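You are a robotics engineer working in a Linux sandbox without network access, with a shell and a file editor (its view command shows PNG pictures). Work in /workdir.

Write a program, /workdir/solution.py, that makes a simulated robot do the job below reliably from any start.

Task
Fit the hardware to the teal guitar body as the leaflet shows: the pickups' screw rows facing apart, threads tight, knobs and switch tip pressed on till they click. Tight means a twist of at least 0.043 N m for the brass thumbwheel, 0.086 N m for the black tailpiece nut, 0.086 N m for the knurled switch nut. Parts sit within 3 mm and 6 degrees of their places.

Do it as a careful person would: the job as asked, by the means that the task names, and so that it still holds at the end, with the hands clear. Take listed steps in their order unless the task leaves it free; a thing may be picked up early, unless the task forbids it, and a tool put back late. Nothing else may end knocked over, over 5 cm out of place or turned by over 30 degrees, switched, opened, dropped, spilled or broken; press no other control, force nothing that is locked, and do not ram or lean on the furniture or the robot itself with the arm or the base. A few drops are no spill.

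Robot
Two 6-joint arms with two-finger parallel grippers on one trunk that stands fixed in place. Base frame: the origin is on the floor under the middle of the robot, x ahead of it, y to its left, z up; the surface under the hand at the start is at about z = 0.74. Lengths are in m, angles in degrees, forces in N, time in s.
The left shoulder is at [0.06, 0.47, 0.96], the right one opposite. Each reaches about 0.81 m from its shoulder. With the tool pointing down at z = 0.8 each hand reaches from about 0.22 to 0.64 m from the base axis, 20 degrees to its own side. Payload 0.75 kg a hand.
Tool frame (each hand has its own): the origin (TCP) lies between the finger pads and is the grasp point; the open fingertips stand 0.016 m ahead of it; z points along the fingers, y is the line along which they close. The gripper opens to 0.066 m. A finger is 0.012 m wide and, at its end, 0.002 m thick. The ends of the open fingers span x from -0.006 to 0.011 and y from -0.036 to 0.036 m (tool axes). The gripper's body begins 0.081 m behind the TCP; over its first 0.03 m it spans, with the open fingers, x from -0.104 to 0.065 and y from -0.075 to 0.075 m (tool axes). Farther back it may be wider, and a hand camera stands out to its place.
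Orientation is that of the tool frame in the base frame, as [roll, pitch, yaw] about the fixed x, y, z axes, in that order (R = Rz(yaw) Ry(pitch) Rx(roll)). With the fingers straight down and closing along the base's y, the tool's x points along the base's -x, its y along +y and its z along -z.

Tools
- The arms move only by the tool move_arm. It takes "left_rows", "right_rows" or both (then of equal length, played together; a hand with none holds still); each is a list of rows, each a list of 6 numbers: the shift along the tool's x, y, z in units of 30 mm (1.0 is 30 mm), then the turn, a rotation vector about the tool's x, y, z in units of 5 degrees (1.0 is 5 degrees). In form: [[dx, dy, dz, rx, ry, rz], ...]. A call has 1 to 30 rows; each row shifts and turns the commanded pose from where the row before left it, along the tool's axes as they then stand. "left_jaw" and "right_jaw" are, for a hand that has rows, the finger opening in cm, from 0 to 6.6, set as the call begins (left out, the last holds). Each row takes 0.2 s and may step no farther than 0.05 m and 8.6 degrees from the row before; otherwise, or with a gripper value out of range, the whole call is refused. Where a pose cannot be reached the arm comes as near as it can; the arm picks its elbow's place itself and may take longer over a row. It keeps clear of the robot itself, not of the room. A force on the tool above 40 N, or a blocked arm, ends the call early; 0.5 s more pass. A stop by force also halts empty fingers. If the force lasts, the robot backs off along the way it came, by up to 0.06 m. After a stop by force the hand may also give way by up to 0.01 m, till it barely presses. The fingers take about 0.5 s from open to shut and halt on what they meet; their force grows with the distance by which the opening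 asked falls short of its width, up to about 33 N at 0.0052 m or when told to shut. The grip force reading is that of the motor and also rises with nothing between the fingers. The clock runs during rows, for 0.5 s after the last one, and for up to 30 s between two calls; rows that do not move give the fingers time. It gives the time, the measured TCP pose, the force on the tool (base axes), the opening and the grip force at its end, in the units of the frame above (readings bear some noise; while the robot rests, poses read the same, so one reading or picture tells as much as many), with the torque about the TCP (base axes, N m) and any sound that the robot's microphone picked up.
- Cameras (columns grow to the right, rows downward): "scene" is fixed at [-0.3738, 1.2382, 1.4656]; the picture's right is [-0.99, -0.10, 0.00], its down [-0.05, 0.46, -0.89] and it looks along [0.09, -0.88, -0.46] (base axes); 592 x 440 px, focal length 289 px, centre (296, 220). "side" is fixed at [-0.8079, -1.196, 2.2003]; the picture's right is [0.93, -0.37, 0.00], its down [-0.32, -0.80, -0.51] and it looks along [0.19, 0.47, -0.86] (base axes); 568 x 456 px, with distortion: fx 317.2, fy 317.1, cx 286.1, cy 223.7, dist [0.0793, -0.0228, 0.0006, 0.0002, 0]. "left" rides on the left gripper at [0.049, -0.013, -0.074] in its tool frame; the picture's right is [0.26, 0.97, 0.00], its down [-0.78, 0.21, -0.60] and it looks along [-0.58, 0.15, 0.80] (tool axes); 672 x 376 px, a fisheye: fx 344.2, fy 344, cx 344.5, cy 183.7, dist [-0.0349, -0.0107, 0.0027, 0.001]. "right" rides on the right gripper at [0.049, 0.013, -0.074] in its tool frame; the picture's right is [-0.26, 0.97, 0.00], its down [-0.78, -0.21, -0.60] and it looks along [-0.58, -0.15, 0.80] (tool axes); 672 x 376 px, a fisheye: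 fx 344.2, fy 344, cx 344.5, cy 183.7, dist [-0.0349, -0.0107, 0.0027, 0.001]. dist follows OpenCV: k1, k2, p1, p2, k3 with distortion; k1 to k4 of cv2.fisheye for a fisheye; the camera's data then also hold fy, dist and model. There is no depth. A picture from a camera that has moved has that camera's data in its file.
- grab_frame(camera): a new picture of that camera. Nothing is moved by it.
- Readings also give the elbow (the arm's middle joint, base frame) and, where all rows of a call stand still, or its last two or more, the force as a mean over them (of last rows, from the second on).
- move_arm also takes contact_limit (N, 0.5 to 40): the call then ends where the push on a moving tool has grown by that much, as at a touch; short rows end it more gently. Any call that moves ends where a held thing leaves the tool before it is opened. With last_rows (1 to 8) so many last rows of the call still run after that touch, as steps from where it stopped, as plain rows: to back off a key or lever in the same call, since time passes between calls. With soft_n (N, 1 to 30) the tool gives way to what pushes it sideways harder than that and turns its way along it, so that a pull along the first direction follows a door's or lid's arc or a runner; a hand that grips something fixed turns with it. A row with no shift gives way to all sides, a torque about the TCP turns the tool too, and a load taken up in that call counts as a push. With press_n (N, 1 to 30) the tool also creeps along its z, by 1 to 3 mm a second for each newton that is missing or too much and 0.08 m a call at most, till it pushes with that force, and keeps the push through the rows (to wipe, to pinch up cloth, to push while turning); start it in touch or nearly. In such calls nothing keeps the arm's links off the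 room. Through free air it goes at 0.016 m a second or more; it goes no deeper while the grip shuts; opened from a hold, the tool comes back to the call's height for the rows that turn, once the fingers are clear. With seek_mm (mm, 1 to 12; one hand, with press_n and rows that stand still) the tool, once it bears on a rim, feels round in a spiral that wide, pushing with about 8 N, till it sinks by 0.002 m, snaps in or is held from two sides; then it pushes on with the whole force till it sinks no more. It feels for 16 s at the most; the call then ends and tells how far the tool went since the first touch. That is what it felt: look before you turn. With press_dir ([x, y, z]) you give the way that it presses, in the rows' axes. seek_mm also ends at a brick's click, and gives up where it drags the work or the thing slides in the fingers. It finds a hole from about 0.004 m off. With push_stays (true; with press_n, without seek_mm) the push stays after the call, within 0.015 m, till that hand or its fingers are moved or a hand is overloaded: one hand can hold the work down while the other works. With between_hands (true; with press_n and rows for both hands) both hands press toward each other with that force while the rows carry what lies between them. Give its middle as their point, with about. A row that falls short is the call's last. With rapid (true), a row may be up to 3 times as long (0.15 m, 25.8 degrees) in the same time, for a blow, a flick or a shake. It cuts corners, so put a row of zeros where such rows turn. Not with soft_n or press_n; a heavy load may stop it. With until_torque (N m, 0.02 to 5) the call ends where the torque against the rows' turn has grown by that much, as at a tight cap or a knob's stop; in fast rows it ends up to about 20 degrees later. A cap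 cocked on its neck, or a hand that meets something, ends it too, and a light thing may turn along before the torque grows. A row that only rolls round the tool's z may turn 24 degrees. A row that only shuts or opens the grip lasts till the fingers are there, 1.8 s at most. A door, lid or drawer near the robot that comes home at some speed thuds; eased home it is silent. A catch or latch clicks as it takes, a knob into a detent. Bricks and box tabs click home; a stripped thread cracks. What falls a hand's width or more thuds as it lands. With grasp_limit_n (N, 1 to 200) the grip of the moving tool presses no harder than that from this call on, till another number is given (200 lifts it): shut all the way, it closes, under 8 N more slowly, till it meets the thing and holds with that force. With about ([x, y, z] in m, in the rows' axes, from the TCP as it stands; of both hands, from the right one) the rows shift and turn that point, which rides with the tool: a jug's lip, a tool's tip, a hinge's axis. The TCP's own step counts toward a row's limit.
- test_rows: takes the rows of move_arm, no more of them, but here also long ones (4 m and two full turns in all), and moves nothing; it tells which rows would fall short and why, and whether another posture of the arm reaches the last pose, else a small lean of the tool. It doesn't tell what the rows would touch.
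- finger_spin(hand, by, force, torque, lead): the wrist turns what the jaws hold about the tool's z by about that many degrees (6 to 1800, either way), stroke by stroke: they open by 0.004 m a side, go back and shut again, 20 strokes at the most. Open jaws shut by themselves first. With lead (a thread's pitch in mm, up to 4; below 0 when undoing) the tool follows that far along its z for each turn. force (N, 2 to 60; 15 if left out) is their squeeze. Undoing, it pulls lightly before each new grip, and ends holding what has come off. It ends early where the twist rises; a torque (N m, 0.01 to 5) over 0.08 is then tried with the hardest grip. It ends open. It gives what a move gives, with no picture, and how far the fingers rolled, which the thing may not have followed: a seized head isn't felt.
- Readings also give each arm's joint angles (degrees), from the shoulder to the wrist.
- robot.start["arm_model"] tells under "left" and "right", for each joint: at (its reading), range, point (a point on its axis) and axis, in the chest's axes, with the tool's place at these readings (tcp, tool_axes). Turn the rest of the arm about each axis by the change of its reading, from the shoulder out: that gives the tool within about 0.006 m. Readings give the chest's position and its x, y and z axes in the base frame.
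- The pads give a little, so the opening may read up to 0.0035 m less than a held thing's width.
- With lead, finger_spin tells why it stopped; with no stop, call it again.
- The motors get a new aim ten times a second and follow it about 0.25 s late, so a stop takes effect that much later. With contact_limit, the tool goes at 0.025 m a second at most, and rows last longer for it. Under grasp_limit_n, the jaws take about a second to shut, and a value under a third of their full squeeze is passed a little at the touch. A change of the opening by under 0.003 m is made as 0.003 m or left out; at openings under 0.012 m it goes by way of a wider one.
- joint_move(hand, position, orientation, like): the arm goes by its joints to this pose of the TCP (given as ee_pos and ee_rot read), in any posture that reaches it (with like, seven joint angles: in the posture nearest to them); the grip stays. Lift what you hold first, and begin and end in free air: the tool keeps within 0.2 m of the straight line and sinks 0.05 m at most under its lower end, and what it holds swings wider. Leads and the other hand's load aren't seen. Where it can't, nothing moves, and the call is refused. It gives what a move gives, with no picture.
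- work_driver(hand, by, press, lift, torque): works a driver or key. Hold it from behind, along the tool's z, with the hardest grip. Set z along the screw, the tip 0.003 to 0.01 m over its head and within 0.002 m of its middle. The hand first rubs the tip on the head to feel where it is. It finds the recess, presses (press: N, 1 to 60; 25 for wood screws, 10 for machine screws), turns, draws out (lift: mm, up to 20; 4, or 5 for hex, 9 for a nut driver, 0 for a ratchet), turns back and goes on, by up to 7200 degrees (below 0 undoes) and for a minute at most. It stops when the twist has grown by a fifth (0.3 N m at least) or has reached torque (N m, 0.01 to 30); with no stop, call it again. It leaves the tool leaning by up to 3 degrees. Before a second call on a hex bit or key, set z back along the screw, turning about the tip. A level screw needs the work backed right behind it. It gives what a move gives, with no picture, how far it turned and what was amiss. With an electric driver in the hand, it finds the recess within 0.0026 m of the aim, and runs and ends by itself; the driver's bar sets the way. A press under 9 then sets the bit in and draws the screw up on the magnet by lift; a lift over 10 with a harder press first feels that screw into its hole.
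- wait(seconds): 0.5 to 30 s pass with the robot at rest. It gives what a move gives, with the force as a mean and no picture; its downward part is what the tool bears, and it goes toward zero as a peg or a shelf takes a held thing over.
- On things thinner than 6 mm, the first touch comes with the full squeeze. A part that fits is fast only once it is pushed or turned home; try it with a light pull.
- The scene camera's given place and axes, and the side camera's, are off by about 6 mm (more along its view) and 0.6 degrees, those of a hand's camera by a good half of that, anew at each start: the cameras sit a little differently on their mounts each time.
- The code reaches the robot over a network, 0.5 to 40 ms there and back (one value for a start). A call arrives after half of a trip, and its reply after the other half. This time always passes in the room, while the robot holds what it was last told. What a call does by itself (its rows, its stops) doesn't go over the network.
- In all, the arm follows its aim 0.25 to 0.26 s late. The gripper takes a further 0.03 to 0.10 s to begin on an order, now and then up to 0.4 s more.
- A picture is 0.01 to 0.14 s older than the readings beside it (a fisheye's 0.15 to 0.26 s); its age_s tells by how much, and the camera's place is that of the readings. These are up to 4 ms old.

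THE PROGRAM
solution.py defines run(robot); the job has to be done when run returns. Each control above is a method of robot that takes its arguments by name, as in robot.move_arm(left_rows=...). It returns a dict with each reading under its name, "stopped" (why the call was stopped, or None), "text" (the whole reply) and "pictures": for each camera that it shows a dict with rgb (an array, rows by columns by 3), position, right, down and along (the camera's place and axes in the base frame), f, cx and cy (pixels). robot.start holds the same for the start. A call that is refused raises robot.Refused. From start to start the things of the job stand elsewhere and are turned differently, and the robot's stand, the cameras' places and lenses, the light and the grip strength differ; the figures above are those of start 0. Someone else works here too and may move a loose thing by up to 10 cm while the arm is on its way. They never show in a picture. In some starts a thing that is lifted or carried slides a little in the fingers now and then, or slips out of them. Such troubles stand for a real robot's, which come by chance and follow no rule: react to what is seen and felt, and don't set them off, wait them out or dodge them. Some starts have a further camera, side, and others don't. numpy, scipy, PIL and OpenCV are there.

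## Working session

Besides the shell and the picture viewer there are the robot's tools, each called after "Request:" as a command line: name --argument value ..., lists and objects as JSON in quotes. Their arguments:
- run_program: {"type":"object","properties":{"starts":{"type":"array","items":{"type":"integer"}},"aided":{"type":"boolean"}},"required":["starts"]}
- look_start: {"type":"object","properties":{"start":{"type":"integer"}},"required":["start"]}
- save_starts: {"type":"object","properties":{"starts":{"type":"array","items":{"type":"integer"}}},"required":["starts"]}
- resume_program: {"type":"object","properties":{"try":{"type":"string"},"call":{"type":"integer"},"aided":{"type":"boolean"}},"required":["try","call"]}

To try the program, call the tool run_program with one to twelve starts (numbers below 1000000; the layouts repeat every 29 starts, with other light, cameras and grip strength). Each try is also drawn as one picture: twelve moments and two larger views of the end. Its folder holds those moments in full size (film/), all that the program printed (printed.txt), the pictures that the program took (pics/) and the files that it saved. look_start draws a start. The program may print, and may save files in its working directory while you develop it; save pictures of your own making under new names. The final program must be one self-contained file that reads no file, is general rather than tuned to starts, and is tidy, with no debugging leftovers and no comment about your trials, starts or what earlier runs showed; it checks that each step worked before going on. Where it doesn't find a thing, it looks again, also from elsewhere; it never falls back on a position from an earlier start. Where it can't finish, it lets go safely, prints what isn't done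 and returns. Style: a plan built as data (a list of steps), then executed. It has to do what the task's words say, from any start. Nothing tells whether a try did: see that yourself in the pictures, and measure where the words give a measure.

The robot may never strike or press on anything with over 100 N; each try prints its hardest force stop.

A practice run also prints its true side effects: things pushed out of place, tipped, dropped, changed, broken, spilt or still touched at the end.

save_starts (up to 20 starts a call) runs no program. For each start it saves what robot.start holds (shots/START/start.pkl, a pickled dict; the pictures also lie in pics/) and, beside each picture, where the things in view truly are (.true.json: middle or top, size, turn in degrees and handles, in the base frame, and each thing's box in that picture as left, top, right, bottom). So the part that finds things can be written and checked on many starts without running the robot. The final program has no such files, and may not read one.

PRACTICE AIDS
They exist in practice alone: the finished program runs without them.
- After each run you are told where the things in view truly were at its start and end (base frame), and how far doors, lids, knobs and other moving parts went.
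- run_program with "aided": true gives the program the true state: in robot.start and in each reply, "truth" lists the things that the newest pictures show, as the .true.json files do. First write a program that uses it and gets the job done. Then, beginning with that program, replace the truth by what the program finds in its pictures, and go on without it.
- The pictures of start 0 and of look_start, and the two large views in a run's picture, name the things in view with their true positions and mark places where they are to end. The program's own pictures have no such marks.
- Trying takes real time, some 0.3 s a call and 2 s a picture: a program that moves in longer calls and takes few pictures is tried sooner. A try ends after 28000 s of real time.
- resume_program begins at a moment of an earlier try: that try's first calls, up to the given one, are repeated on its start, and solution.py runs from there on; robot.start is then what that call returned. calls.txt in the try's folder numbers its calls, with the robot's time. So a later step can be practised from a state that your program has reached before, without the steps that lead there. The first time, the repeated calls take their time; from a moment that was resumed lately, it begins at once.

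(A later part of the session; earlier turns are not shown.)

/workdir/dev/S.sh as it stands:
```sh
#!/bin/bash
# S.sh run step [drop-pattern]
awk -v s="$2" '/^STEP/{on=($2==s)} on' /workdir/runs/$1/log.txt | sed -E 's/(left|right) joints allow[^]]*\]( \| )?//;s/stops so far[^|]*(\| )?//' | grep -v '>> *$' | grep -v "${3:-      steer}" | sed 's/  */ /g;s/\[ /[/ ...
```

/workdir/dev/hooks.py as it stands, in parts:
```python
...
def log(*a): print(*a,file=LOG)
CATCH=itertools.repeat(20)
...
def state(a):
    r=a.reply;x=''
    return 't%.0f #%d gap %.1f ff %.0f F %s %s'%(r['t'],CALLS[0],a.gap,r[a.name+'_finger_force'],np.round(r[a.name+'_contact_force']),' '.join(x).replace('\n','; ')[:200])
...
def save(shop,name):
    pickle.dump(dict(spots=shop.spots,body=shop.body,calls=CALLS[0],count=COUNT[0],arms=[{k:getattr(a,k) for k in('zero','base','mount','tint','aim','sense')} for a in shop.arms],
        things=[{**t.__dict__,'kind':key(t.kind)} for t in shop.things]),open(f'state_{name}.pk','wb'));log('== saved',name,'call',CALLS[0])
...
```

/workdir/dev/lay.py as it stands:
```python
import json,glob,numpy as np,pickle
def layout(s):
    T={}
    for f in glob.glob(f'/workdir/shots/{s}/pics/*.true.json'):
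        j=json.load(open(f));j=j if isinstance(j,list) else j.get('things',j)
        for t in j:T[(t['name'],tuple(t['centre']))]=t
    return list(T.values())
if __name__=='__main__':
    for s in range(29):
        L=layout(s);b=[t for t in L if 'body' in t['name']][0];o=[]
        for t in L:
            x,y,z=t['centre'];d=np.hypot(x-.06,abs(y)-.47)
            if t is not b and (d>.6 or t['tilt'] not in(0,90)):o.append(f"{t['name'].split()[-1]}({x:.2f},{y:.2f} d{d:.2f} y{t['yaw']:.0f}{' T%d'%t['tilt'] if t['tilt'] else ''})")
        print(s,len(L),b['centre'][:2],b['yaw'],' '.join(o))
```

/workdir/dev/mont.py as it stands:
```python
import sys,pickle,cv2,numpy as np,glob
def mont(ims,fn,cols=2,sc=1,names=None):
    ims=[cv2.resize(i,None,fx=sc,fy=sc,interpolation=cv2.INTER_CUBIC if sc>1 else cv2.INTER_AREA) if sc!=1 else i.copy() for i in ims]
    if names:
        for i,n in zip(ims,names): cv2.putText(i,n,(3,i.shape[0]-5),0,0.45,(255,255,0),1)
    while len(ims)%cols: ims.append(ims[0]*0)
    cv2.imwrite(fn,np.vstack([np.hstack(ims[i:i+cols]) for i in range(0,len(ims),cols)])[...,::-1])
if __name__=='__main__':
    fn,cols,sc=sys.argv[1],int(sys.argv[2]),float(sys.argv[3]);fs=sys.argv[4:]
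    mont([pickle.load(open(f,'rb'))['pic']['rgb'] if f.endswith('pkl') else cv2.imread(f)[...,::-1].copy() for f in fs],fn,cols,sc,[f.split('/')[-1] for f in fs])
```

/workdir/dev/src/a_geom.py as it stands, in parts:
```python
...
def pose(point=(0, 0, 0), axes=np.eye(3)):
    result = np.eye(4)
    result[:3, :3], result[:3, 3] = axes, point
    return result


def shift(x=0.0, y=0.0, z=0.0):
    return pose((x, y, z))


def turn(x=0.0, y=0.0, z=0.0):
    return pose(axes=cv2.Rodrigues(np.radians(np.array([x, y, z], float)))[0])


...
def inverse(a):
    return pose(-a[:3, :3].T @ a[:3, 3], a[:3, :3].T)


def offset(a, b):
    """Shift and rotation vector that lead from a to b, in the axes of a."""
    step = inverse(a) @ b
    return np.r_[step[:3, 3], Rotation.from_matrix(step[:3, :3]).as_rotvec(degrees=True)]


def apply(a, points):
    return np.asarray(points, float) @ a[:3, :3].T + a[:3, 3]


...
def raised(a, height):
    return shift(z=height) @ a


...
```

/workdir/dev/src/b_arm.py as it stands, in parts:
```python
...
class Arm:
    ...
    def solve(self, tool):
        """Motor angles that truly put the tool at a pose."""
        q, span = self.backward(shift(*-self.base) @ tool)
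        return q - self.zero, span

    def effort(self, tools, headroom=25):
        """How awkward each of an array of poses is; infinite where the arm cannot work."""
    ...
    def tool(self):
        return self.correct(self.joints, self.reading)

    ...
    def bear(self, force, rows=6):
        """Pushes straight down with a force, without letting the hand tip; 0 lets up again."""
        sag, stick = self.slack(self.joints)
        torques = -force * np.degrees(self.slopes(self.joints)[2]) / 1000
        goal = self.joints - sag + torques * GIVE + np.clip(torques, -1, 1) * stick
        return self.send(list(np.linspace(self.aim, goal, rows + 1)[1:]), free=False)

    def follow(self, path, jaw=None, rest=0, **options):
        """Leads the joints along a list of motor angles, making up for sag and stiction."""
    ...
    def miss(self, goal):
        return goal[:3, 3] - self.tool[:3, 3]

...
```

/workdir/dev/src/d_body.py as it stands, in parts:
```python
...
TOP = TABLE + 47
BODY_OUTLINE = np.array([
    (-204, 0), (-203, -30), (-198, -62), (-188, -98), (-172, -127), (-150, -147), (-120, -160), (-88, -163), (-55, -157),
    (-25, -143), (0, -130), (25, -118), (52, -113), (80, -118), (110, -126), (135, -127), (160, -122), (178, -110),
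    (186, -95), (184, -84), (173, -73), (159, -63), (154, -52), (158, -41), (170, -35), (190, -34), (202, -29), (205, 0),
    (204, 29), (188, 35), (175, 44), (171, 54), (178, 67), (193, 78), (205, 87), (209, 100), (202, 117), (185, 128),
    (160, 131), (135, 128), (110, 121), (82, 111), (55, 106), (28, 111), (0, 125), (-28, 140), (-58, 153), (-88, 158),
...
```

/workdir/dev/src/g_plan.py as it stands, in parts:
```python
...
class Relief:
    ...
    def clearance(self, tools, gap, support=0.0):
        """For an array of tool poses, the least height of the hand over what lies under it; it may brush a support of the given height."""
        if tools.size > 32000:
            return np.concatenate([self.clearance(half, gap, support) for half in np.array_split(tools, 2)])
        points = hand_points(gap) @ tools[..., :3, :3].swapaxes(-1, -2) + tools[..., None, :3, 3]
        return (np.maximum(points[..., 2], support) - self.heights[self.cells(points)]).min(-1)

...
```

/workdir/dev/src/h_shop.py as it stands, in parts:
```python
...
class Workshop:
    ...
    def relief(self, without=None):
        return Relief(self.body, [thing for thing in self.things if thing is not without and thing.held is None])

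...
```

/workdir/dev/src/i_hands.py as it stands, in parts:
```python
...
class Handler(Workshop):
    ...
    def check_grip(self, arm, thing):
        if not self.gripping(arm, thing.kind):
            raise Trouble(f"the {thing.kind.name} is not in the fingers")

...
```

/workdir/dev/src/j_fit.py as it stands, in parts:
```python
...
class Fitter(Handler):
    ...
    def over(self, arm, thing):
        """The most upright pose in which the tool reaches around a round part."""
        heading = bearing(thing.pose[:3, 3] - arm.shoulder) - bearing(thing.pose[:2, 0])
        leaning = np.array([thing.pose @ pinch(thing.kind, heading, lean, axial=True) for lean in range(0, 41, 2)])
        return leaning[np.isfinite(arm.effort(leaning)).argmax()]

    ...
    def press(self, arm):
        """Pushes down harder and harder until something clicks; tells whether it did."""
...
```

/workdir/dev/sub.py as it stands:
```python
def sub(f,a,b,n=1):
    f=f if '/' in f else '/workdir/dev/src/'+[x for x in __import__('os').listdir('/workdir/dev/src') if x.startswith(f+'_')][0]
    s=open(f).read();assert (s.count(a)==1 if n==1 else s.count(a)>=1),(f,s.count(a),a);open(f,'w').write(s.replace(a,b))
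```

View /workdir/pics/a.png

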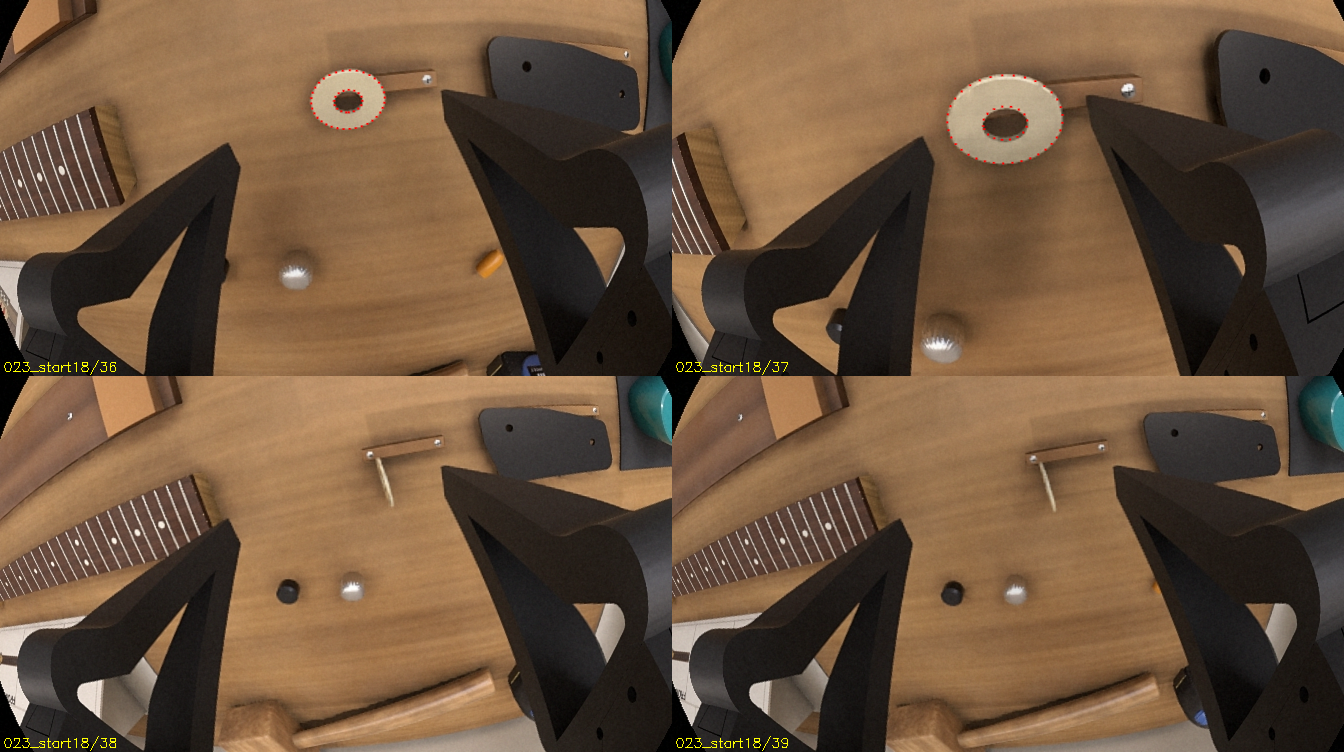

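```bash
cd /workdir/dev; python3 - <<'E'
from lib import *
from lay import layout
for s in (0,1,7,11,12,16,17,19,23,26,27):
    L=layout(s);b=[t for t in L if 'body' in t['name']][0]
    B=shift(b['centre'][0]*1000,b['centre'][1]*1000,TOP)@turn(z=b['yaw'])
    O=BODY_OUTLINE.astype(np.float32)
    o=[]
    for t in L:
        if t is b: continue
        p=apply(inverse(B),np.array(t['centre'])*1000)
        d=-cv2.pointPolygonTest(O,(float(p[0]),float(p[1])),True)-max(t['size'][:2])*500
        if d<65:o.append('%s(%d,%d d%d)'%(t['name'].split()[-1],p[0],p[1],d))
    print(s,*o)
print(sorted({t['name'] for t in layout(7)}))
E
cd ..; ls runs/025_start65 | head -20; ls runs/025_start65/film
```

```text
0 ring(-273,16 d29) pickguard(304,126 d39)
1 tailpiece(-302,110 d64) pickguard(303,126 d38) nut(247,15 d33)
7 ring(-268,28 d24) pickguard(297,123 d31)
11 ring(-289,-47 d47) panel(317,-71 d43) jack(261,31 d42) pickguard(304,126 d39)
12 ring(-274,-111 d46) pickup(-280,-2 d41) tailpiece(-254,150 d36) pickguard(315,118 d48)
16 ring(-298,91 d64) panel(318,-101 d53) pickguard(304,126 d39) thumbwheel(271,-6 d55) nut(223,189 d62)
17 ring(-277,29 d34) tailpiece(-158,200 d7) panel(254,-70 d-12) pickguard(304,126 d39) nut(268,63 d58)
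19 pickup(-271,-45 d34) tailpiece(-263,106 d26) jack(263,-8 d43) pickguard(313,124 d47) nut(238,-120 d49)
23 ring(-298,-5 d53) pickguard(304,126 d39)
26 panel(285,-72 d14) pickguard(303,105 d35) thumbwheel(43,-192 d64) nut(184,199 d61)
27 ring(-282,29 d39) bridge(-284,127 d59) tailpiece(-225,204 d48) pickguard(296,108 d28) thumbwheel(115,-189 d52)
['black pickguard', 'black tailpiece nut', 'brass thumbwheel', 'chrome dome knob', 'chrome tailpiece', 'covered pickup', 'cream control panel', 'cream pickup ring', 'output jack', 'round switch plate', 'six-saddle bridge', 'teal guitar body']
001l.pkl
002l.pkl
003l.pkl
004l.pkl
005l.pkl
006l.pkl
007l.pkl
008l.pkl
009l.pkl
010r.pkl
011r.pkl
012r.pkl
013r.pkl
014r.pkl
015r.pkl
016r.pkl
017r.pkl
018r.pkl
019r.pkl
020r.pkl
00_0s.png
01_38s.png
02_92s.png
03_168s.png
04_241s.png
05_374s.png
06_521s.png
07_799s.png
08_934s.png
09_1092s.png
10_1343s.png
11_1514s.png
```

Request:
look_start --start 7

```text
t: 0.0
left_ee_pos: [0.3504, 0.0482, 0.9676]
left_ee_rot: [179.4, -0.5, 179.9]
left_contact_force: [-0.2, -0.1, -0.2]
left_moment: [-0.02, 0.06, 0.05]
left_finger_gap: 0.066
left_finger_force: 0.0
left_joint angles: [55.4, 33.4, 0.0, 58.5, 0.1, 88.9, 55.3]
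left_elbow: [0.1819, 0.2929, 1.1767]
right_ee_pos: [0.3998, -0.2632, 1.0356]
right_ee_rot: [-179.6, -0.5, -179.9]
right_contact_force: [0.1, 0.4, -1.2]
right_moment: [0.07, -0.05, 0.01]
right_finger_gap: 0.066
right_finger_force: 0.1
right_joint angles: [31.4, 8.0, 0.0, 84.6, 0.0, 88.1, 31.2]
right_elbow: [0.1459, -0.4179, 1.2491]
chest position: [0.0002, -0.0001, 0.9602]
chest axes: [[1.0, 0.0, 0.0], [0.0, 1.0, 0.0], [0.0, 0.0, 1.0]]
pictures: runs/026_start7/pics/000_scene.png, runs/026_start7/pics/000_right.png, runs/026_start7/pics/000_left.png, runs/026_start7/pics/000_side.png
```

```bash
cd /workdir; python3 - <<'E'
from PIL import Image
a=Image.open('runs/026_start7/pics/000_right.png').convert('RGB');b=Image.open('runs/026_start7/pics/000_left.png').convert('RGB')
c=Image.open('runs/025_start65/film/11_1514s.png').convert('RGB');print(a.size,c.size)
W=Image.new('RGB',(a.width*2,a.height+c.height));W.paste(a,(0,0));W.paste(b,(a.width,0));W.paste(c,(0,a.height));W.save('pics/a.png')
E
```

```text
(672, 376) (640, 400)
```

View /workdir/pics/a.png

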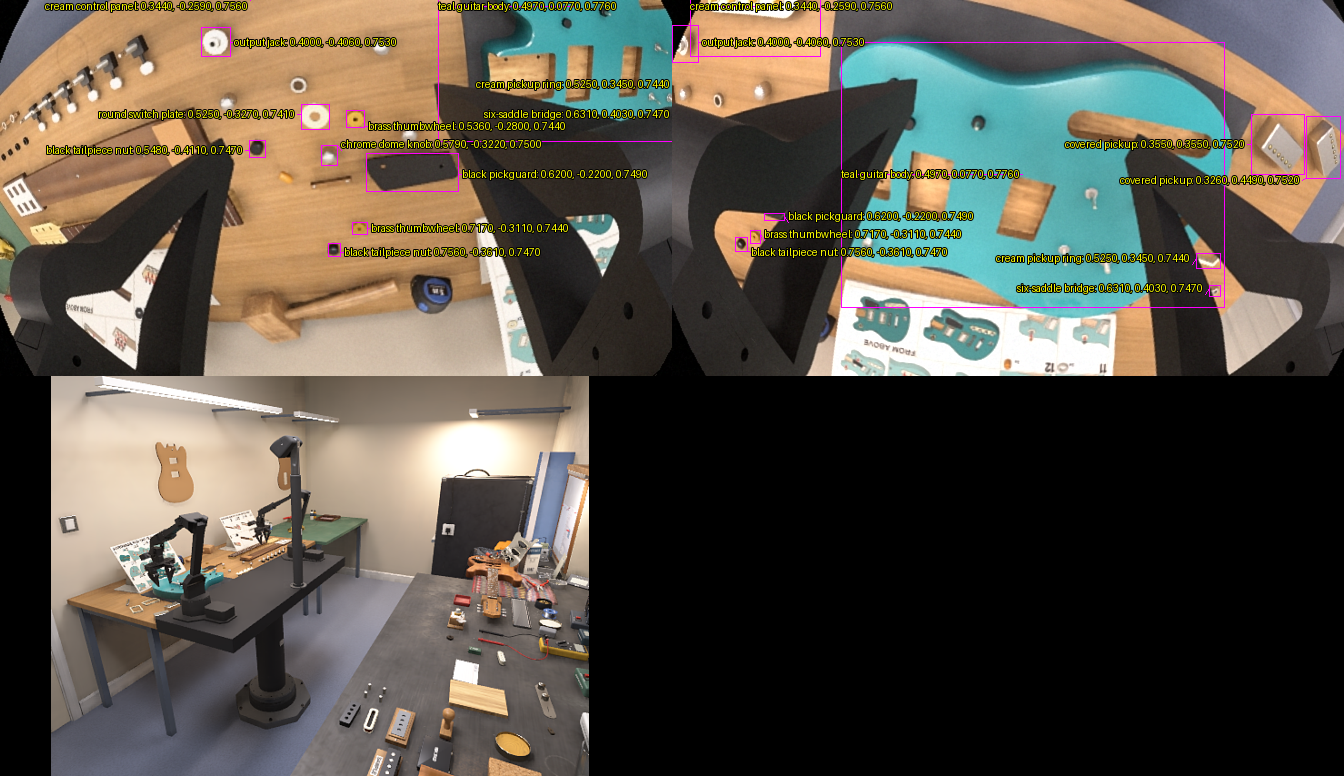

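```bash
cd /workdir && for r in 025_start58 025_start65 025_start77 025_start84; do echo == $r; dev/S.sh $r 19 | grep -E "press|TROUBLE|>>|truth|released" | head -24; done; dev/S.sh 024_start29 12 | grep -E "press|>>"; dev/S.sh 024_start47 15 | grep -E "press|>>|TROUBLE" | head -30
```

```text
== 025_start58
 #431 >> right hand out of reach, approached as far as the arm can: row 3 (row 3: the arm would meet the robot's body; short by 0.005 m and 0.0 degrees)
 #460 >> heard: snap
 press 9 [147.99 97.1 47.01] t882 #460 gap 0.0 ff 24 F [-1. -2. 18.] 
 released p72 switch tip [-0. -0. -0.9 0.1 -0.2 0.] 30/30
 truth []
== 025_start65
 press 9 [151.57 91.37 37.98] t1359 #806 gap 0.0 ff 24 F [7. 6. 18.] 
 press 12 [151.73 91.45 37.89] t1360 #807 gap 0.0 ff 23 F [6. 4. 28.] 
 press 14 [151.73 91.45 37.89] t1362 #808 gap 0.0 ff 23 F [6. 5. 27.] 
 press 16 [152.84 89.95 37.66] t1363 #809 gap 0.0 ff 23 F [-17. -12. 24.] 
 press 18 [153.44 88.87 36.85] t1364 #810 gap 0.0 ff 24 F [8. 5. 30.] 
 #811 >> stopped in row 3 (right hand): the force on the tool passed its limit at 40 N (the readings are from after the stop)
 press 20 [155.73 84.11 25.04] t1366 #812 gap 0.0 ff 0 F [11. 8. -2.] 
TROUBLE the switch tip did not click t1369 #814 gap 0.0 ff 0 F [14. 10. -6.] 
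 #887 >> heard: snap
 press 9 [151.24 93.58 49.19] t1506 #887 gap 0.0 ff 25 F [17. 12. 25.] 
 released p101 switch tip [-0.1 0.2 -0.6 0.3 0.2 0.] 35/35
 truth []
== 025_start77
 #732 >> heard: snap
 press 9 [148.55 97.02 48.13] t1275 #732 gap 0.0 ff 18 F [16. 10. 22.] 
 released p89 switch tip [0.1 -0.3 -0.3 -0.4 -0.3 -0.] 41/44
 truth []
== 025_start84
 #803 >> heard: snap
 press 9 [-137.7 -111.9 40.19] t1434 #803 gap 0.0 ff 26 F [1. -2. 24.] 
TROUBLE the knob is not where it was t2309 #1587 gap 65.8 ff 0 F [-0. 0. 6.] 
 #1616 >> stopped in row 8 (left hand): the held thing left the tool
TROUBLE the left arm was stopped on its way: stopped in row 8 (left hand): the held thing left the tool
TROUBLE the knob is not in the fingers t2368 #1627 gap 23.6 ff 33 F [4. -3. 9.] 
TROUBLE the knob is not in the fingers t2385 #1640 gap 23.7 ff 33 F [-1. 0. 7.] 
TROUBLE the knob is not in the fingers t2401 #1651 gap 24.1 ff 33 F [-9. 12. 3.] 
TROUBLE the knob is not in the fingers t2417 #1663 gap 23.2 ff 33 F [-10. 13. 0.] 
TROUBLE the fingers did not get around the knob t2431 #1673 gap 35.2 ff 1 F [-5. 6. 21.] 
```

```bash
cd /workdir && cp -r dev/src dev/src_025 && cat dev/sub.py && PYTHONPATH=dev python3 - <<'E'
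from sub import sub
sub('j','''            tools = np.array([raised(axis @ turn(z=-angle), -1.5) @ inverse(axis) @ arm.tool for angle in range(7, 141, 7)])
            tools = tools[np.isfinite(arm.effort(tools, 0)).cumprod() > 0]
            tools = tools[:next(CATCH)]  # dev
            if len(tools) >= 0:
                arm.follow([arm.solve(tool)[0] for tool in tools], free=False)
                level = arm.tool[2, 3]
                log('    turned', 7 * len(tools), offset(self.body @ place, arm.tool @ thing.held), state(arm))  # dev
                arm.bear(-4, 4)
                log('    pulled', offset(self.body @ place, arm.tool @ thing.held), state(arm))  # dev
                self.check_grip(arm, thing)
                if arm.tool[2, 3] > level + 4:
                    return False
                arm.bear(0, 2)
                thing.turned = 7.0 * len(tools) + 1
                return True
''','''            tools = [raised(axis @ turn(z=-angle), -1.5) @ inverse(axis) @ arm.tool for angle in (7, 14, 21)]
            arm.follow([arm.solve(tool)[0] for tool in tools], free=False)
            level = arm.tool[2, 3]
            log('    turned', offset(self.body @ place, arm.tool @ thing.held), state(arm))  # dev
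            arm.bear(-4, 4)
            log('    pulled', offset(self.body @ place, arm.tool @ thing.held), state(arm))  # dev
            self.check_grip(arm, thing)
            if arm.tool[2, 3] > level + 6:
                return False
            arm.bear(0, 2)
            thing.turned = 21.0
            return True
''')
sub('j','''        room = np.minimum(*(relief.clearance(tools @ shift(x=-3), kind.width + spare, thing.pose[2, 3] + 1) for spare in (0, 8)))
        runs = ndimage.label(ndimage.binary_erosion(room > 0, iterations=2''','''        room = np.minimum(*(relief.clearance(tools @ shift(x=-3), kind.width + spare, thing.pose[2, 3] + 3.5) for spare in (0, 8)))
        runs = ndimage.label(ndimage.binary_erosion(room > 2.5, iterations=2''')
sub('j','''    def press(self, arm):
        """Pushes down harder and harder until something clicks; tells whether it did."""
        heard = arm.clicks
        for force in (9, 12, 14, 16, 18, 20):
            arm.bear(force, 3)
            log('    press', force, apply(inverse(self.body), arm.tool[:3, 3]), state(arm))  # dev
            if arm.clicks > heard or arm.push > 31:
                break
        arm.bear(0)
        return arm.clicks > heard

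''','')
sub('j','''        """Presses on the top of a part with shut fingers until it clicks."""
        axes = self.over(arm, thing)[:3, :3]
''','''        """Presses on the top of a part with shut fingers, harder and harder, until it clicks or the fingers slip off."""
        heard, axes = arm.clicks, self.over(arm, thing)[:3, :3]
''')
sub('j','''        thing.clicked = self.press(arm)
''','''        for force in (9, 12, 14, 16, 18, 20):
            if arm.clicks > heard or arm.push > 31 or arm.miss(tool)[2] > 4 or arm.bear(force, 3):
                break
            log('    press', force, -arm.miss(tool), state(arm))  # dev
        arm.bear(0)
        thing.clicked = arm.clicks > heard
''')
E
cat dev/t1.py; python3 dev/t1.py runs/025_start77 runs/025_start65 runs/025_start84 runs/025_start58 2>&1 | tail -30
```

```text
def sub(f,a,b,n=1):
    f=f if '/' in f else '/workdir/dev/src/'+[x for x in __import__('os').listdir('/workdir/dev/src') if x.startswith(f+'_')][0]
    s=open(f).read();assert (s.count(a)==1 if n==1 else s.count(a)>=1),(f,s.count(a),a);open(f,'w').write(s.replace(a,b))
from lib import *
for run in sys.argv[1:]:
    d=load(run+'/state_stock.pk');p=load(sorted(glob.glob(run+'/0*l.pkl'))[0])
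    F=Fitter(Fake(p['read']),[]);F.body=d['body']
    for a,v in zip(F.arms,d['arms']):a.__dict__.update(v)
    o=''
    for st in PLAN[:19]:
        t=Thing(st.kind,F.body@F.seat_of(st),True,fitted=True);F.things.append(t)
        if st.torque:
            arm=F.arms[1 if t.pose[1,3]<0 else 0]
            for rise in (st.high_grip,0):
                c,s,e=F.stance(arm,t,rise);o+=' [%d %d L%.0f]'%(s,e,180-tilt(c))
            o+=' |'
    print(run[5:],o)
025_start77  [39 -30 L14] [39 -30 L14] | [156 -156 L0] [156 -156 L0] | [60 -24 L6] [57 21 L6] | [156 -156 L0] [66 33 L0] | [-66 84 L6] [-66 84 L6] |
025_start65  [156 -156 L0] [156 -156 L0] | [156 -156 L0] [156 -156 L0] | [156 -156 L0] [45 21 L0] | [156 -156 L0] [54 21 L0] | [-18 21 L22] [-18 21 L22] |
025_start84  [156 -156 L0] [156 -156 L0] | [156 -156 L0] [156 -156 L0] | [156 -156 L0] [45 12 L0] | [156 -156 L0] [51 15 L0] | [-24 24 L20] [-24 24 L20] |
025_start58  [156 -156 L0] [156 -156 L0] | [156 -156 L0] [156 -156 L0] | [156 -156 L0] [-123 -156 L0] | [156 -156 L0] [-114 -156 L0] | [-156 156 L2] [-156 156 L2] |
```

```bash
cd /workdir && grep -h "strokes" runs/025_start{58,61,65,69,77,84}/log.txt | head -40; dev/S.sh 025_start58 8 | grep -v "body\|inspect" | tail -32;  dev/S.sh 025_start77 8 | grep -v "inspect" | tail -42
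```

```text
    strokes 156 -156 lean 0 rise 4.5 leeway 1.5
    strokes -117 -156 lean 0 rise 0 leeway 2.4
    strokes 156 -156 lean 0 rise 4.5 leeway 1.5
    strokes 69 21 lean 0 rise 0 leeway 2.4
    strokes -156 156 lean 2 rise 2.5 leeway 2.4
    strokes -156 156 lean 2 rise 0 leeway 2.4
    strokes 156 -156 lean 0 rise 4.5 leeway 1.5
    strokes 54 12 lean 0 rise 0 leeway 2.4
    strokes 156 -156 lean 0 rise 4.5 leeway 1.5
    strokes 66 18 lean 0 rise 0 leeway 2.4
    strokes -156 156 lean 2 rise 2.5 leeway 2.4
    strokes -156 156 lean 2 rise 0 leeway 2.4
    strokes 156 -156 lean 0 rise 4.5 leeway 1.5
    strokes 51 15 lean 0 rise 0 leeway 2.4
    strokes 156 -156 lean 0 rise 4.5 leeway 1.5
    strokes 57 15 lean 0 rise 0 leeway 2.4
    strokes -18 21 lean 22 rise 2.5 leeway 2.4
    strokes -18 21 lean 22 rise 0 leeway 2.4
    strokes -21 24 lean 20 rise 2.5 leeway 2.4
    strokes -21 24 lean 20 rise 0 leeway 2.4
    strokes -18 21 lean 22 rise 2.5 leeway 2.4
    strokes -18 21 lean 22 rise 0 leeway 2.4
    strokes -18 21 lean 22 rise 2.5 leeway 2.4
    strokes -18 21 lean 22 rise 0 leeway 2.4
    strokes -18 21 lean 22 rise 2.5 leeway 2.4
    strokes -18 21 lean 22 rise 0 leeway 2.4
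    strokes -18 21 lean 22 rise 2.5 leeway 2.4
    strokes -18 21 lean 22 rise 0 leeway 2.4
    strokes -18 21 lean 22 rise 2.5 leeway 2.4
    strokes -18 21 lean 22 rise 0 leeway 2.4
    strokes -18 21 lean 22 rise 2.5 leeway 2.4
    strokes -18 21 lean 22 rise 0 leeway 2.4
    strokes -18 21 lean 22 rise 2.5 leeway 2.4
    strokes -18 21 lean 22 rise 0 leeway 2.4
    strokes 156 -156 lean 0 rise 4.5 leeway 1.5
    strokes 42 9 lean 0 rise 0 leeway 2.4
    strokes 156 -156 lean 0 rise 4.5 leeway 1.5
    strokes 54 6 lean 0 rise 0 leeway 2.4
    strokes -24 21 lean 20 rise 2.5 leeway 2.4
    strokes -24 21 lean 20 rise 2.5 leeway 2.4
 turned 0 [0.37 0.29 5.28 0.21 -0.19 -0.11] t228 #130 gap 16.6 ff 33 F [13. -11. 2.] 
 pulled [0.45 6.36 23.73 2.21 -0.17 -0.12] t229 #131 gap 16.6 ff 33 F [-2. 1. -6.] 
 in hand p45 tailpiece nut [0.1 -0.1 0.7 -0. -0. 0.] 35/43
 over [-0.06 -0.52 10.69 -0.8 0.1 -0.46] t237 #139 gap 16.6 ff 33 F [-13. 11. -1.] 
 in [0.14 0.2 5.87 -0.71 0.11 -0.44] t239 #141 gap 16.6 ff 33 F [12. -10. 4.] 
 down [0.14 0.2 5.87 -0.71 0.11 -0.44] t239 #141 gap 16.6 ff 33 F [12. -10. 4.] 
 turned 21 [0.21 -0.02 5.74 -0.76 0.16 -21.35] t241 #143 gap 16.3 ff 33 F [10. -9. -7.] 
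 pulled [0.63 0.3 7.65 -0.76 0.05 -21.76] t243 #144 gap 16.6 ff 34 F [-10. 7. -19.] 
 strokes 156 -156 lean 0 rise 4.5 leeway 1.5
 stroke 333 [2.14 -0.15 -0.33] -0.01 t258 #153 gap 16.3 ff 33 F [-4. 4. 0.] 
 stroke 643 [2.04 -0.04 -1.33] -0.04 t268 #155 gap 16.6 ff 33 F [-1. 3. 1.] 
 stroke 954 [0.51 0.17 0.57] -0.06 t278 #158 gap 17.0 ff 33 F [-5. 5. 0.] 
 stroke 1265 [-0.29 0.69 -0.95] -0.0 t287 #161 gap 17.0 ff 33 F [7. -4. 0.] 
 stroke 1576 [1.02 0.1 0.54] -0.03 t298 #165 gap 17.0 ff 33 F [-5. 5. 1.] 
 stroke 1887 [1.61 -0.08 0.02] 0.03 t316 #168 gap 16.6 ff 33 F [-5. 7. -0.] 
 strokes -117 -156 lean 0 rise 0 leeway 2.4
 stroke 1925 [-0.67 1.66 -1.54] -0.01 t327 #175 gap 16.6 ff 34 F [2. -1. 8.] 
 stroke 1964 [1.38 1.1 1.84] 0.01 t333 #178 gap 16.3 ff 33 F [-5. 3. 5.] 
 stroke 2002 [0.88 1.03 0.31] -0.09 t340 #181 gap 16.6 ff 33 F [8. -4. 6.] 
 stroke 2040 [-0.02 1.52 -0.1] -0.04 t346 #184 gap 16.6 ff 33 F [5. -5. 6.] 
 stroke 2079 [-0.01 1.7 -0.66] -0.01 t353 #186 gap 16.6 ff 33 F [-1. 0. 4.] 
 stroke 2117 [0.5 1.83 -0.9] -0.01 t358 #188 gap 17.0 ff 33 F [8. -7. 6.] 
 stroke 2155 [-0.23 2.38 -0.95] -0.16 t364 #190 gap 17.0 ff 33 F [-9. 7. 0.] 
 #192 >> stopped in row 9 (left hand): the torque grew by the amount asked
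 stroke 2171 T [0.57 2.09 -0.96] 0.11 t370 #193 gap 16.3 ff 33 F [-6. 6. -0.] 
 #196 >> stopped in row 11 (left hand): the torque grew by the amount asked
 stroke 2195 T [0.06 1.78 0.35] 0.14 t377 #197 gap 16.3 ff 33 F [-6. 5. -1.] 
 #199 >> stopped in row 7 (left hand): the torque grew by the amount asked
 stroke 2198 T [-0.03 1.48 -0.14] 0.12 t382 #200 gap 17.0 ff 33 F [-5. 5. -0.] 
 released p46 tailpiece nut [0. -0.5 -0.2 0.2 -0.3 0.] 29/46
 truth [([-111.0, 41.0, 16.0], [9, 22], -74.0, 0)]
== saved 8 call 204
 stroke 880 [-0.35 -1.15 1.84] -0.03 t357 #221 gap 16.8 ff 25 F [9. -9. 1.] 
 stroke 915 [-1.14 -0.99 -1.57] -0.03 t361 #224 gap 17.2 ff 26 F [1. -3. 1.] 
 stroke 949 [-2.55 0.13 -3.32] -0.05 t365 #226 gap 17.5 ff 26 F [-2. 1. 0.] 
 stroke 984 [-0.63 -0.55 -1.25] 0.06 t369 #229 gap 17.2 ff 26 F [-1. 1. 0.] 
 stroke 1019 [-0.25 -1.14 2.03] 0.0 t372 #231 gap 16.8 ff 26 F [3. -2. 1.] 
 stroke 1055 [0.14 -1.08 -0.21] 0.06 t376 #234 gap 16.8 ff 26 F [18. -15. 3.] 
 stroke 1089 [-0.97 -0.49 0.44] 0.0 t380 #236 gap 16.8 ff 26 F [-15. 11. -0.] 
 stroke 1125 [-0.25 -1.14 0.61] -0.0 t385 #239 gap 16.8 ff 26 F [-3. 2. 0.] 
 stroke 1160 [0.35 -1.39 1.6] -0.05 t388 #241 gap 16.8 ff 26 F [14. -11. 6.] 
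 stroke 1195 [0.67 -1.49 0.86] -0.05 t393 #244 gap 17.2 ff 26 F [-0. -0. 1.] 
 stroke 1230 [-0.44 -1.28 0.8] -0.02 t396 #246 gap 17.2 ff 26 F [-4. 2. 1.] 
 stroke 1265 [-1.05 -0.98 -1.4] -0.03 t400 #248 gap 17.2 ff 26 F [-2. 2. -0.] 
 stroke 1300 [-0.22 -1.35 0.3] -0.03 t404 #250 gap 16.4 ff 26 F [12. -12. 6.] 
 stroke 1335 [0.47 -1.59 1.48] -0.03 t407 #252 gap 16.4 ff 26 F [11. -10. 5.] 
 stroke 1369 [-0.35 -1.41 -0.51] 0.01 t411 #254 gap 16.8 ff 26 F [14. -14. 6.] 
 stroke 1404 [0.74 -1.88 2.27] -0.06 t415 #257 gap 16.8 ff 26 F [-4. 4. 1.] 
 stroke 1439 [-0.25 -1.38 -0.28] 0.03 t419 #259 gap 17.2 ff 26 F [-22. 16. 1.] 
 stroke 1475 [0.02 -1.45 2.23] 0.02 t424 #263 gap 16.8 ff 26 F [-20. 14. 0.] 
 stroke 1510 [0.79 -1.46 1.64] -0.03 t428 #265 gap 16.4 ff 26 F [13. -11. 2.] 
 stroke 1545 [0.31 -1.68 0.73] -0.04 t432 #267 gap 16.8 ff 26 F [6. -7. 0.] 
 stroke 1579 [-1.06 -1.05 -1.34] -0.07 t435 #269 gap 16.8 ff 26 F [4. -5. 0.] 
 stroke 1615 [-0.18 -1.19 -0.56] -0.02 t438 #271 gap 16.8 ff 26 F [2. -5. -0.] 
 stroke 1650 [0.03 -1.23 2.26] -0.09 t443 #274 gap 16.8 ff 26 F [-7. 6. 0.] 
 stroke 1686 [-1.48 -0.64 -1.62] 0.01 t447 #277 gap 17.2 ff 26 F [-7. 5. -2.] 
 stroke 1721 [-0.16 -1.25 1.44] -0.01 t451 #279 gap 16.8 ff 26 F [18. -16. 3.] 
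 stroke 1756 [-1.95 -0.36 -1.15] -0.09 t457 #282 gap 16.8 ff 26 F [19. -17. 2.] 
 stroke 1791 [0.64 -1.45 0.42] -0.11 t463 #285 gap 16.8 ff 26 F [-18. 14. 1.] 
 stroke 1827 [-0.94 -0.75 0.05] -0.0 t471 #289 gap 16.4 ff 26 F [15. -12. 2.] 
 stroke 1862 [-0.66 -0.94 1.34] -0.01 t475 #291 gap 16.8 ff 26 F [14. -11. 0.] 
 stroke 1898 [-2.05 -0.63 0.17] -0.08 t481 #293 gap 16.8 ff 26 F [-0. -0. 0.] 
 stroke 1932 [-2.05 -0.53 -0.03] -0.01 t486 #295 gap 16.8 ff 26 F [-15. 13. 0.] 
 stroke 1967 [2.47 -2.37 1.39] -0.06 t492 #298 gap 16.8 ff 26 F [14. -13. 8.] 
 #301 >> stopped in row 8 (left hand): the torque grew by the amount asked
 stroke 1981 T [-0.46 -0.25 1.58] 0.07 t499 #302 gap 16.4 ff 26 F [7. -6. 2.] 
 #304 >> stopped in row 9 (left hand): the torque grew by the amount asked
 stroke 1998 T [0.16 -0.36 2.57] 0.05 t505 #305 gap 16.4 ff 26 F [9. -7. 3.] 
 #307 >> stopped in row 9 (left hand): the torque grew by the amount asked
 stroke 2016 T [-0.74 -0.54 1.09] 0.01 t511 #308 gap 16.4 ff 26 F [0. -0. 2.] 
 body [0.41 -0.45 -0.71 -0.01 0.09 -0.12] 68 69
 released p46 tailpiece nut [-0. 0.1 -0.3 -0.2 0.2 0.] 31/49
 truth [([-111.0, 41.0, 16.0], [9, 22], -111.0, 0)]
== saved 8 call 312
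```

```bash
cd /workdir && dev/S.sh 025_start77 8 | head -40
```

```text
STEP 8 tailpiece nut 1 t176
 leg right relay cost 7.0 lean 0 t102 #99 gap 65.9 ff 0 F [11. 3. -1.] 
 inspect p39 tailpiece nut [0.1 1.7 -0.5 0. -0. 0.] 49/50
 at [0.14 0.47 0.32 0.03 0.42 -0.17] t189 #107 gap 33.9 ff 0 F [-7. -4. -2.] 
 shut [-0.51 0.18 -0.09 0.02 0.42 -0.28] t191 #108 gap 16.8 ff 26 F [-4. -2. -0.] 
 in hand p40 tailpiece nut [-0.3 -0.1 0.3 -0. -0. -0.] 42/47
 body [0.95 0.73 -0.79 0.01 -0.12 -0.26] 130 164
 in hand p41 tailpiece nut [-0.4 -0.1 0.5 -0. -0. 0.] 27/46
 put [0.91 -0.04 -0.25 -0.03 0. -0.11] t198 #113 gap 16.4 ff 26 F [3. 5. 5.] 
 leg left last cost 4.5 lean 12 t181 #115 gap 65.9 ff 0 F [10. -2. -1.] 
 body [0.09 0.09 0.16 0.17 -0.03 0.13] 225 267
 inspect p42 tailpiece nut [0.5 -0.8 -0.3 0. 0. 0.] 51/51
 at [-0.64 0.01 0.13 0.15 -0. 0.27] t212 #121 gap 33.9 ff 0 F [-13. 18. 0.] 
 shut [-1.28 -0.29 -0.87 0.24 0.09 0.18] t214 #122 gap 16.8 ff 26 F [-12. 18. 1.] 
 in hand p43 tailpiece nut [1. 0.2 0.1 -0. 0. 0.] 36/55
 body [-0.19 -0.15 -0.2 -0. 0.02 0.12] 159 181
 in hand p44 tailpiece nut [1. 0.3 0.2 0. 0. 0.] 46/55
 over [-0.1 -0.11 11.44 -0.64 -0.04 -0.22] t224 #131 gap 16.8 ff 26 F [7. -4. 4.] 
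 in [-0.62 -0.39 6.09 -0.94 -0.06 -0.21] t225 #132 gap 17.2 ff 26 F [-16. 13. 2.] 
 down [-0.62 -0.39 6.09 -0.94 -0.06 -0.21] t225 #132 gap 17.2 ff 26 F [-16. 13. 2.] 
 turned 7 [-0.57 -0.22 6.1 -0.95 0.07 -6.59] t226 #134 gap 16.8 ff 26 F [-19. 15. 1.] 
 pulled [-0.86 3.72 9.08 -0.15 0.09 -6.6] t228 #135 gap 16.8 ff 26 F [20. -16. -17.] 
 strokes 156 -156 lean 6 rise 4.5 leeway 1.5
 stroke 318 [-0.83 0.75 -0.8] -0.06 t247 #147 gap 16.4 ff 25 F [-20. 16. 0.] 
TROUBLE the fingers did not get around the tailpiece nut t255 #150 gap 26.1 ff 0 F [7. -7. -2.] 
 body [7.48 4.51 0.66 0.03 0.11 -1.55] 140 191
 strokes 57 -48 lean 10 rise 4.5 leeway 1.5
 #163 >> stopped in row 8 (left hand): the held thing left the tool
 stroke 318 [2.75 0.52 7.92] 0.04 t276 #164 gap 0.0 ff 20 F [18. -12. 3.] 
 strokes 57 21 lean 10 rise 0 leeway 2.4
 stroke 354 [-1.14 -0.49 0.32] 0.02 t290 #176 gap 16.8 ff 25 F [1. -2. 0.] 
 stroke 389 [0.87 -1.47 2.64] 0.0 t297 #182 gap 16.8 ff 26 F [7. -5. 3.] 
 stroke 424 [0.04 -1.35 1.35] -0.02 t303 #187 gap 16.8 ff 26 F [17. -14. 5.] 
 stroke 459 [-0.74 -1.17 0.55] -0.04 t307 #189 gap 16.8 ff 26 F [18. -15. 4.] 
 stroke 494 [0.46 -1.45 2.71] -0.03 t313 #194 gap 17.2 ff 26 F [18. -14. 5.] 
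 stroke 528 [-0.74 -0.78 -0.17] 0.01 t318 #197 gap 17.2 ff 26 F [-15. 11. -0.] 
 stroke 563 [-0.65 -0.96 0.34] 0.05 t321 #199 gap 17.2 ff 26 F [3. -3. 1.] 
 stroke 598 [0.36 -1.08 1.33] -0.05 t325 #201 gap 17.2 ff 26 F [-6. 3. -0.] 
 stroke 633 [0.64 -1.45 0.89] -0.02 t328 #203 gap 16.8 ff 26 F [13. -11. 1.] 
 stroke 668 [-1.55 -0.74 -2.24] -0.03 t332 #205 gap 16.8 ff 26 F [-15. 10. 0.] 
```

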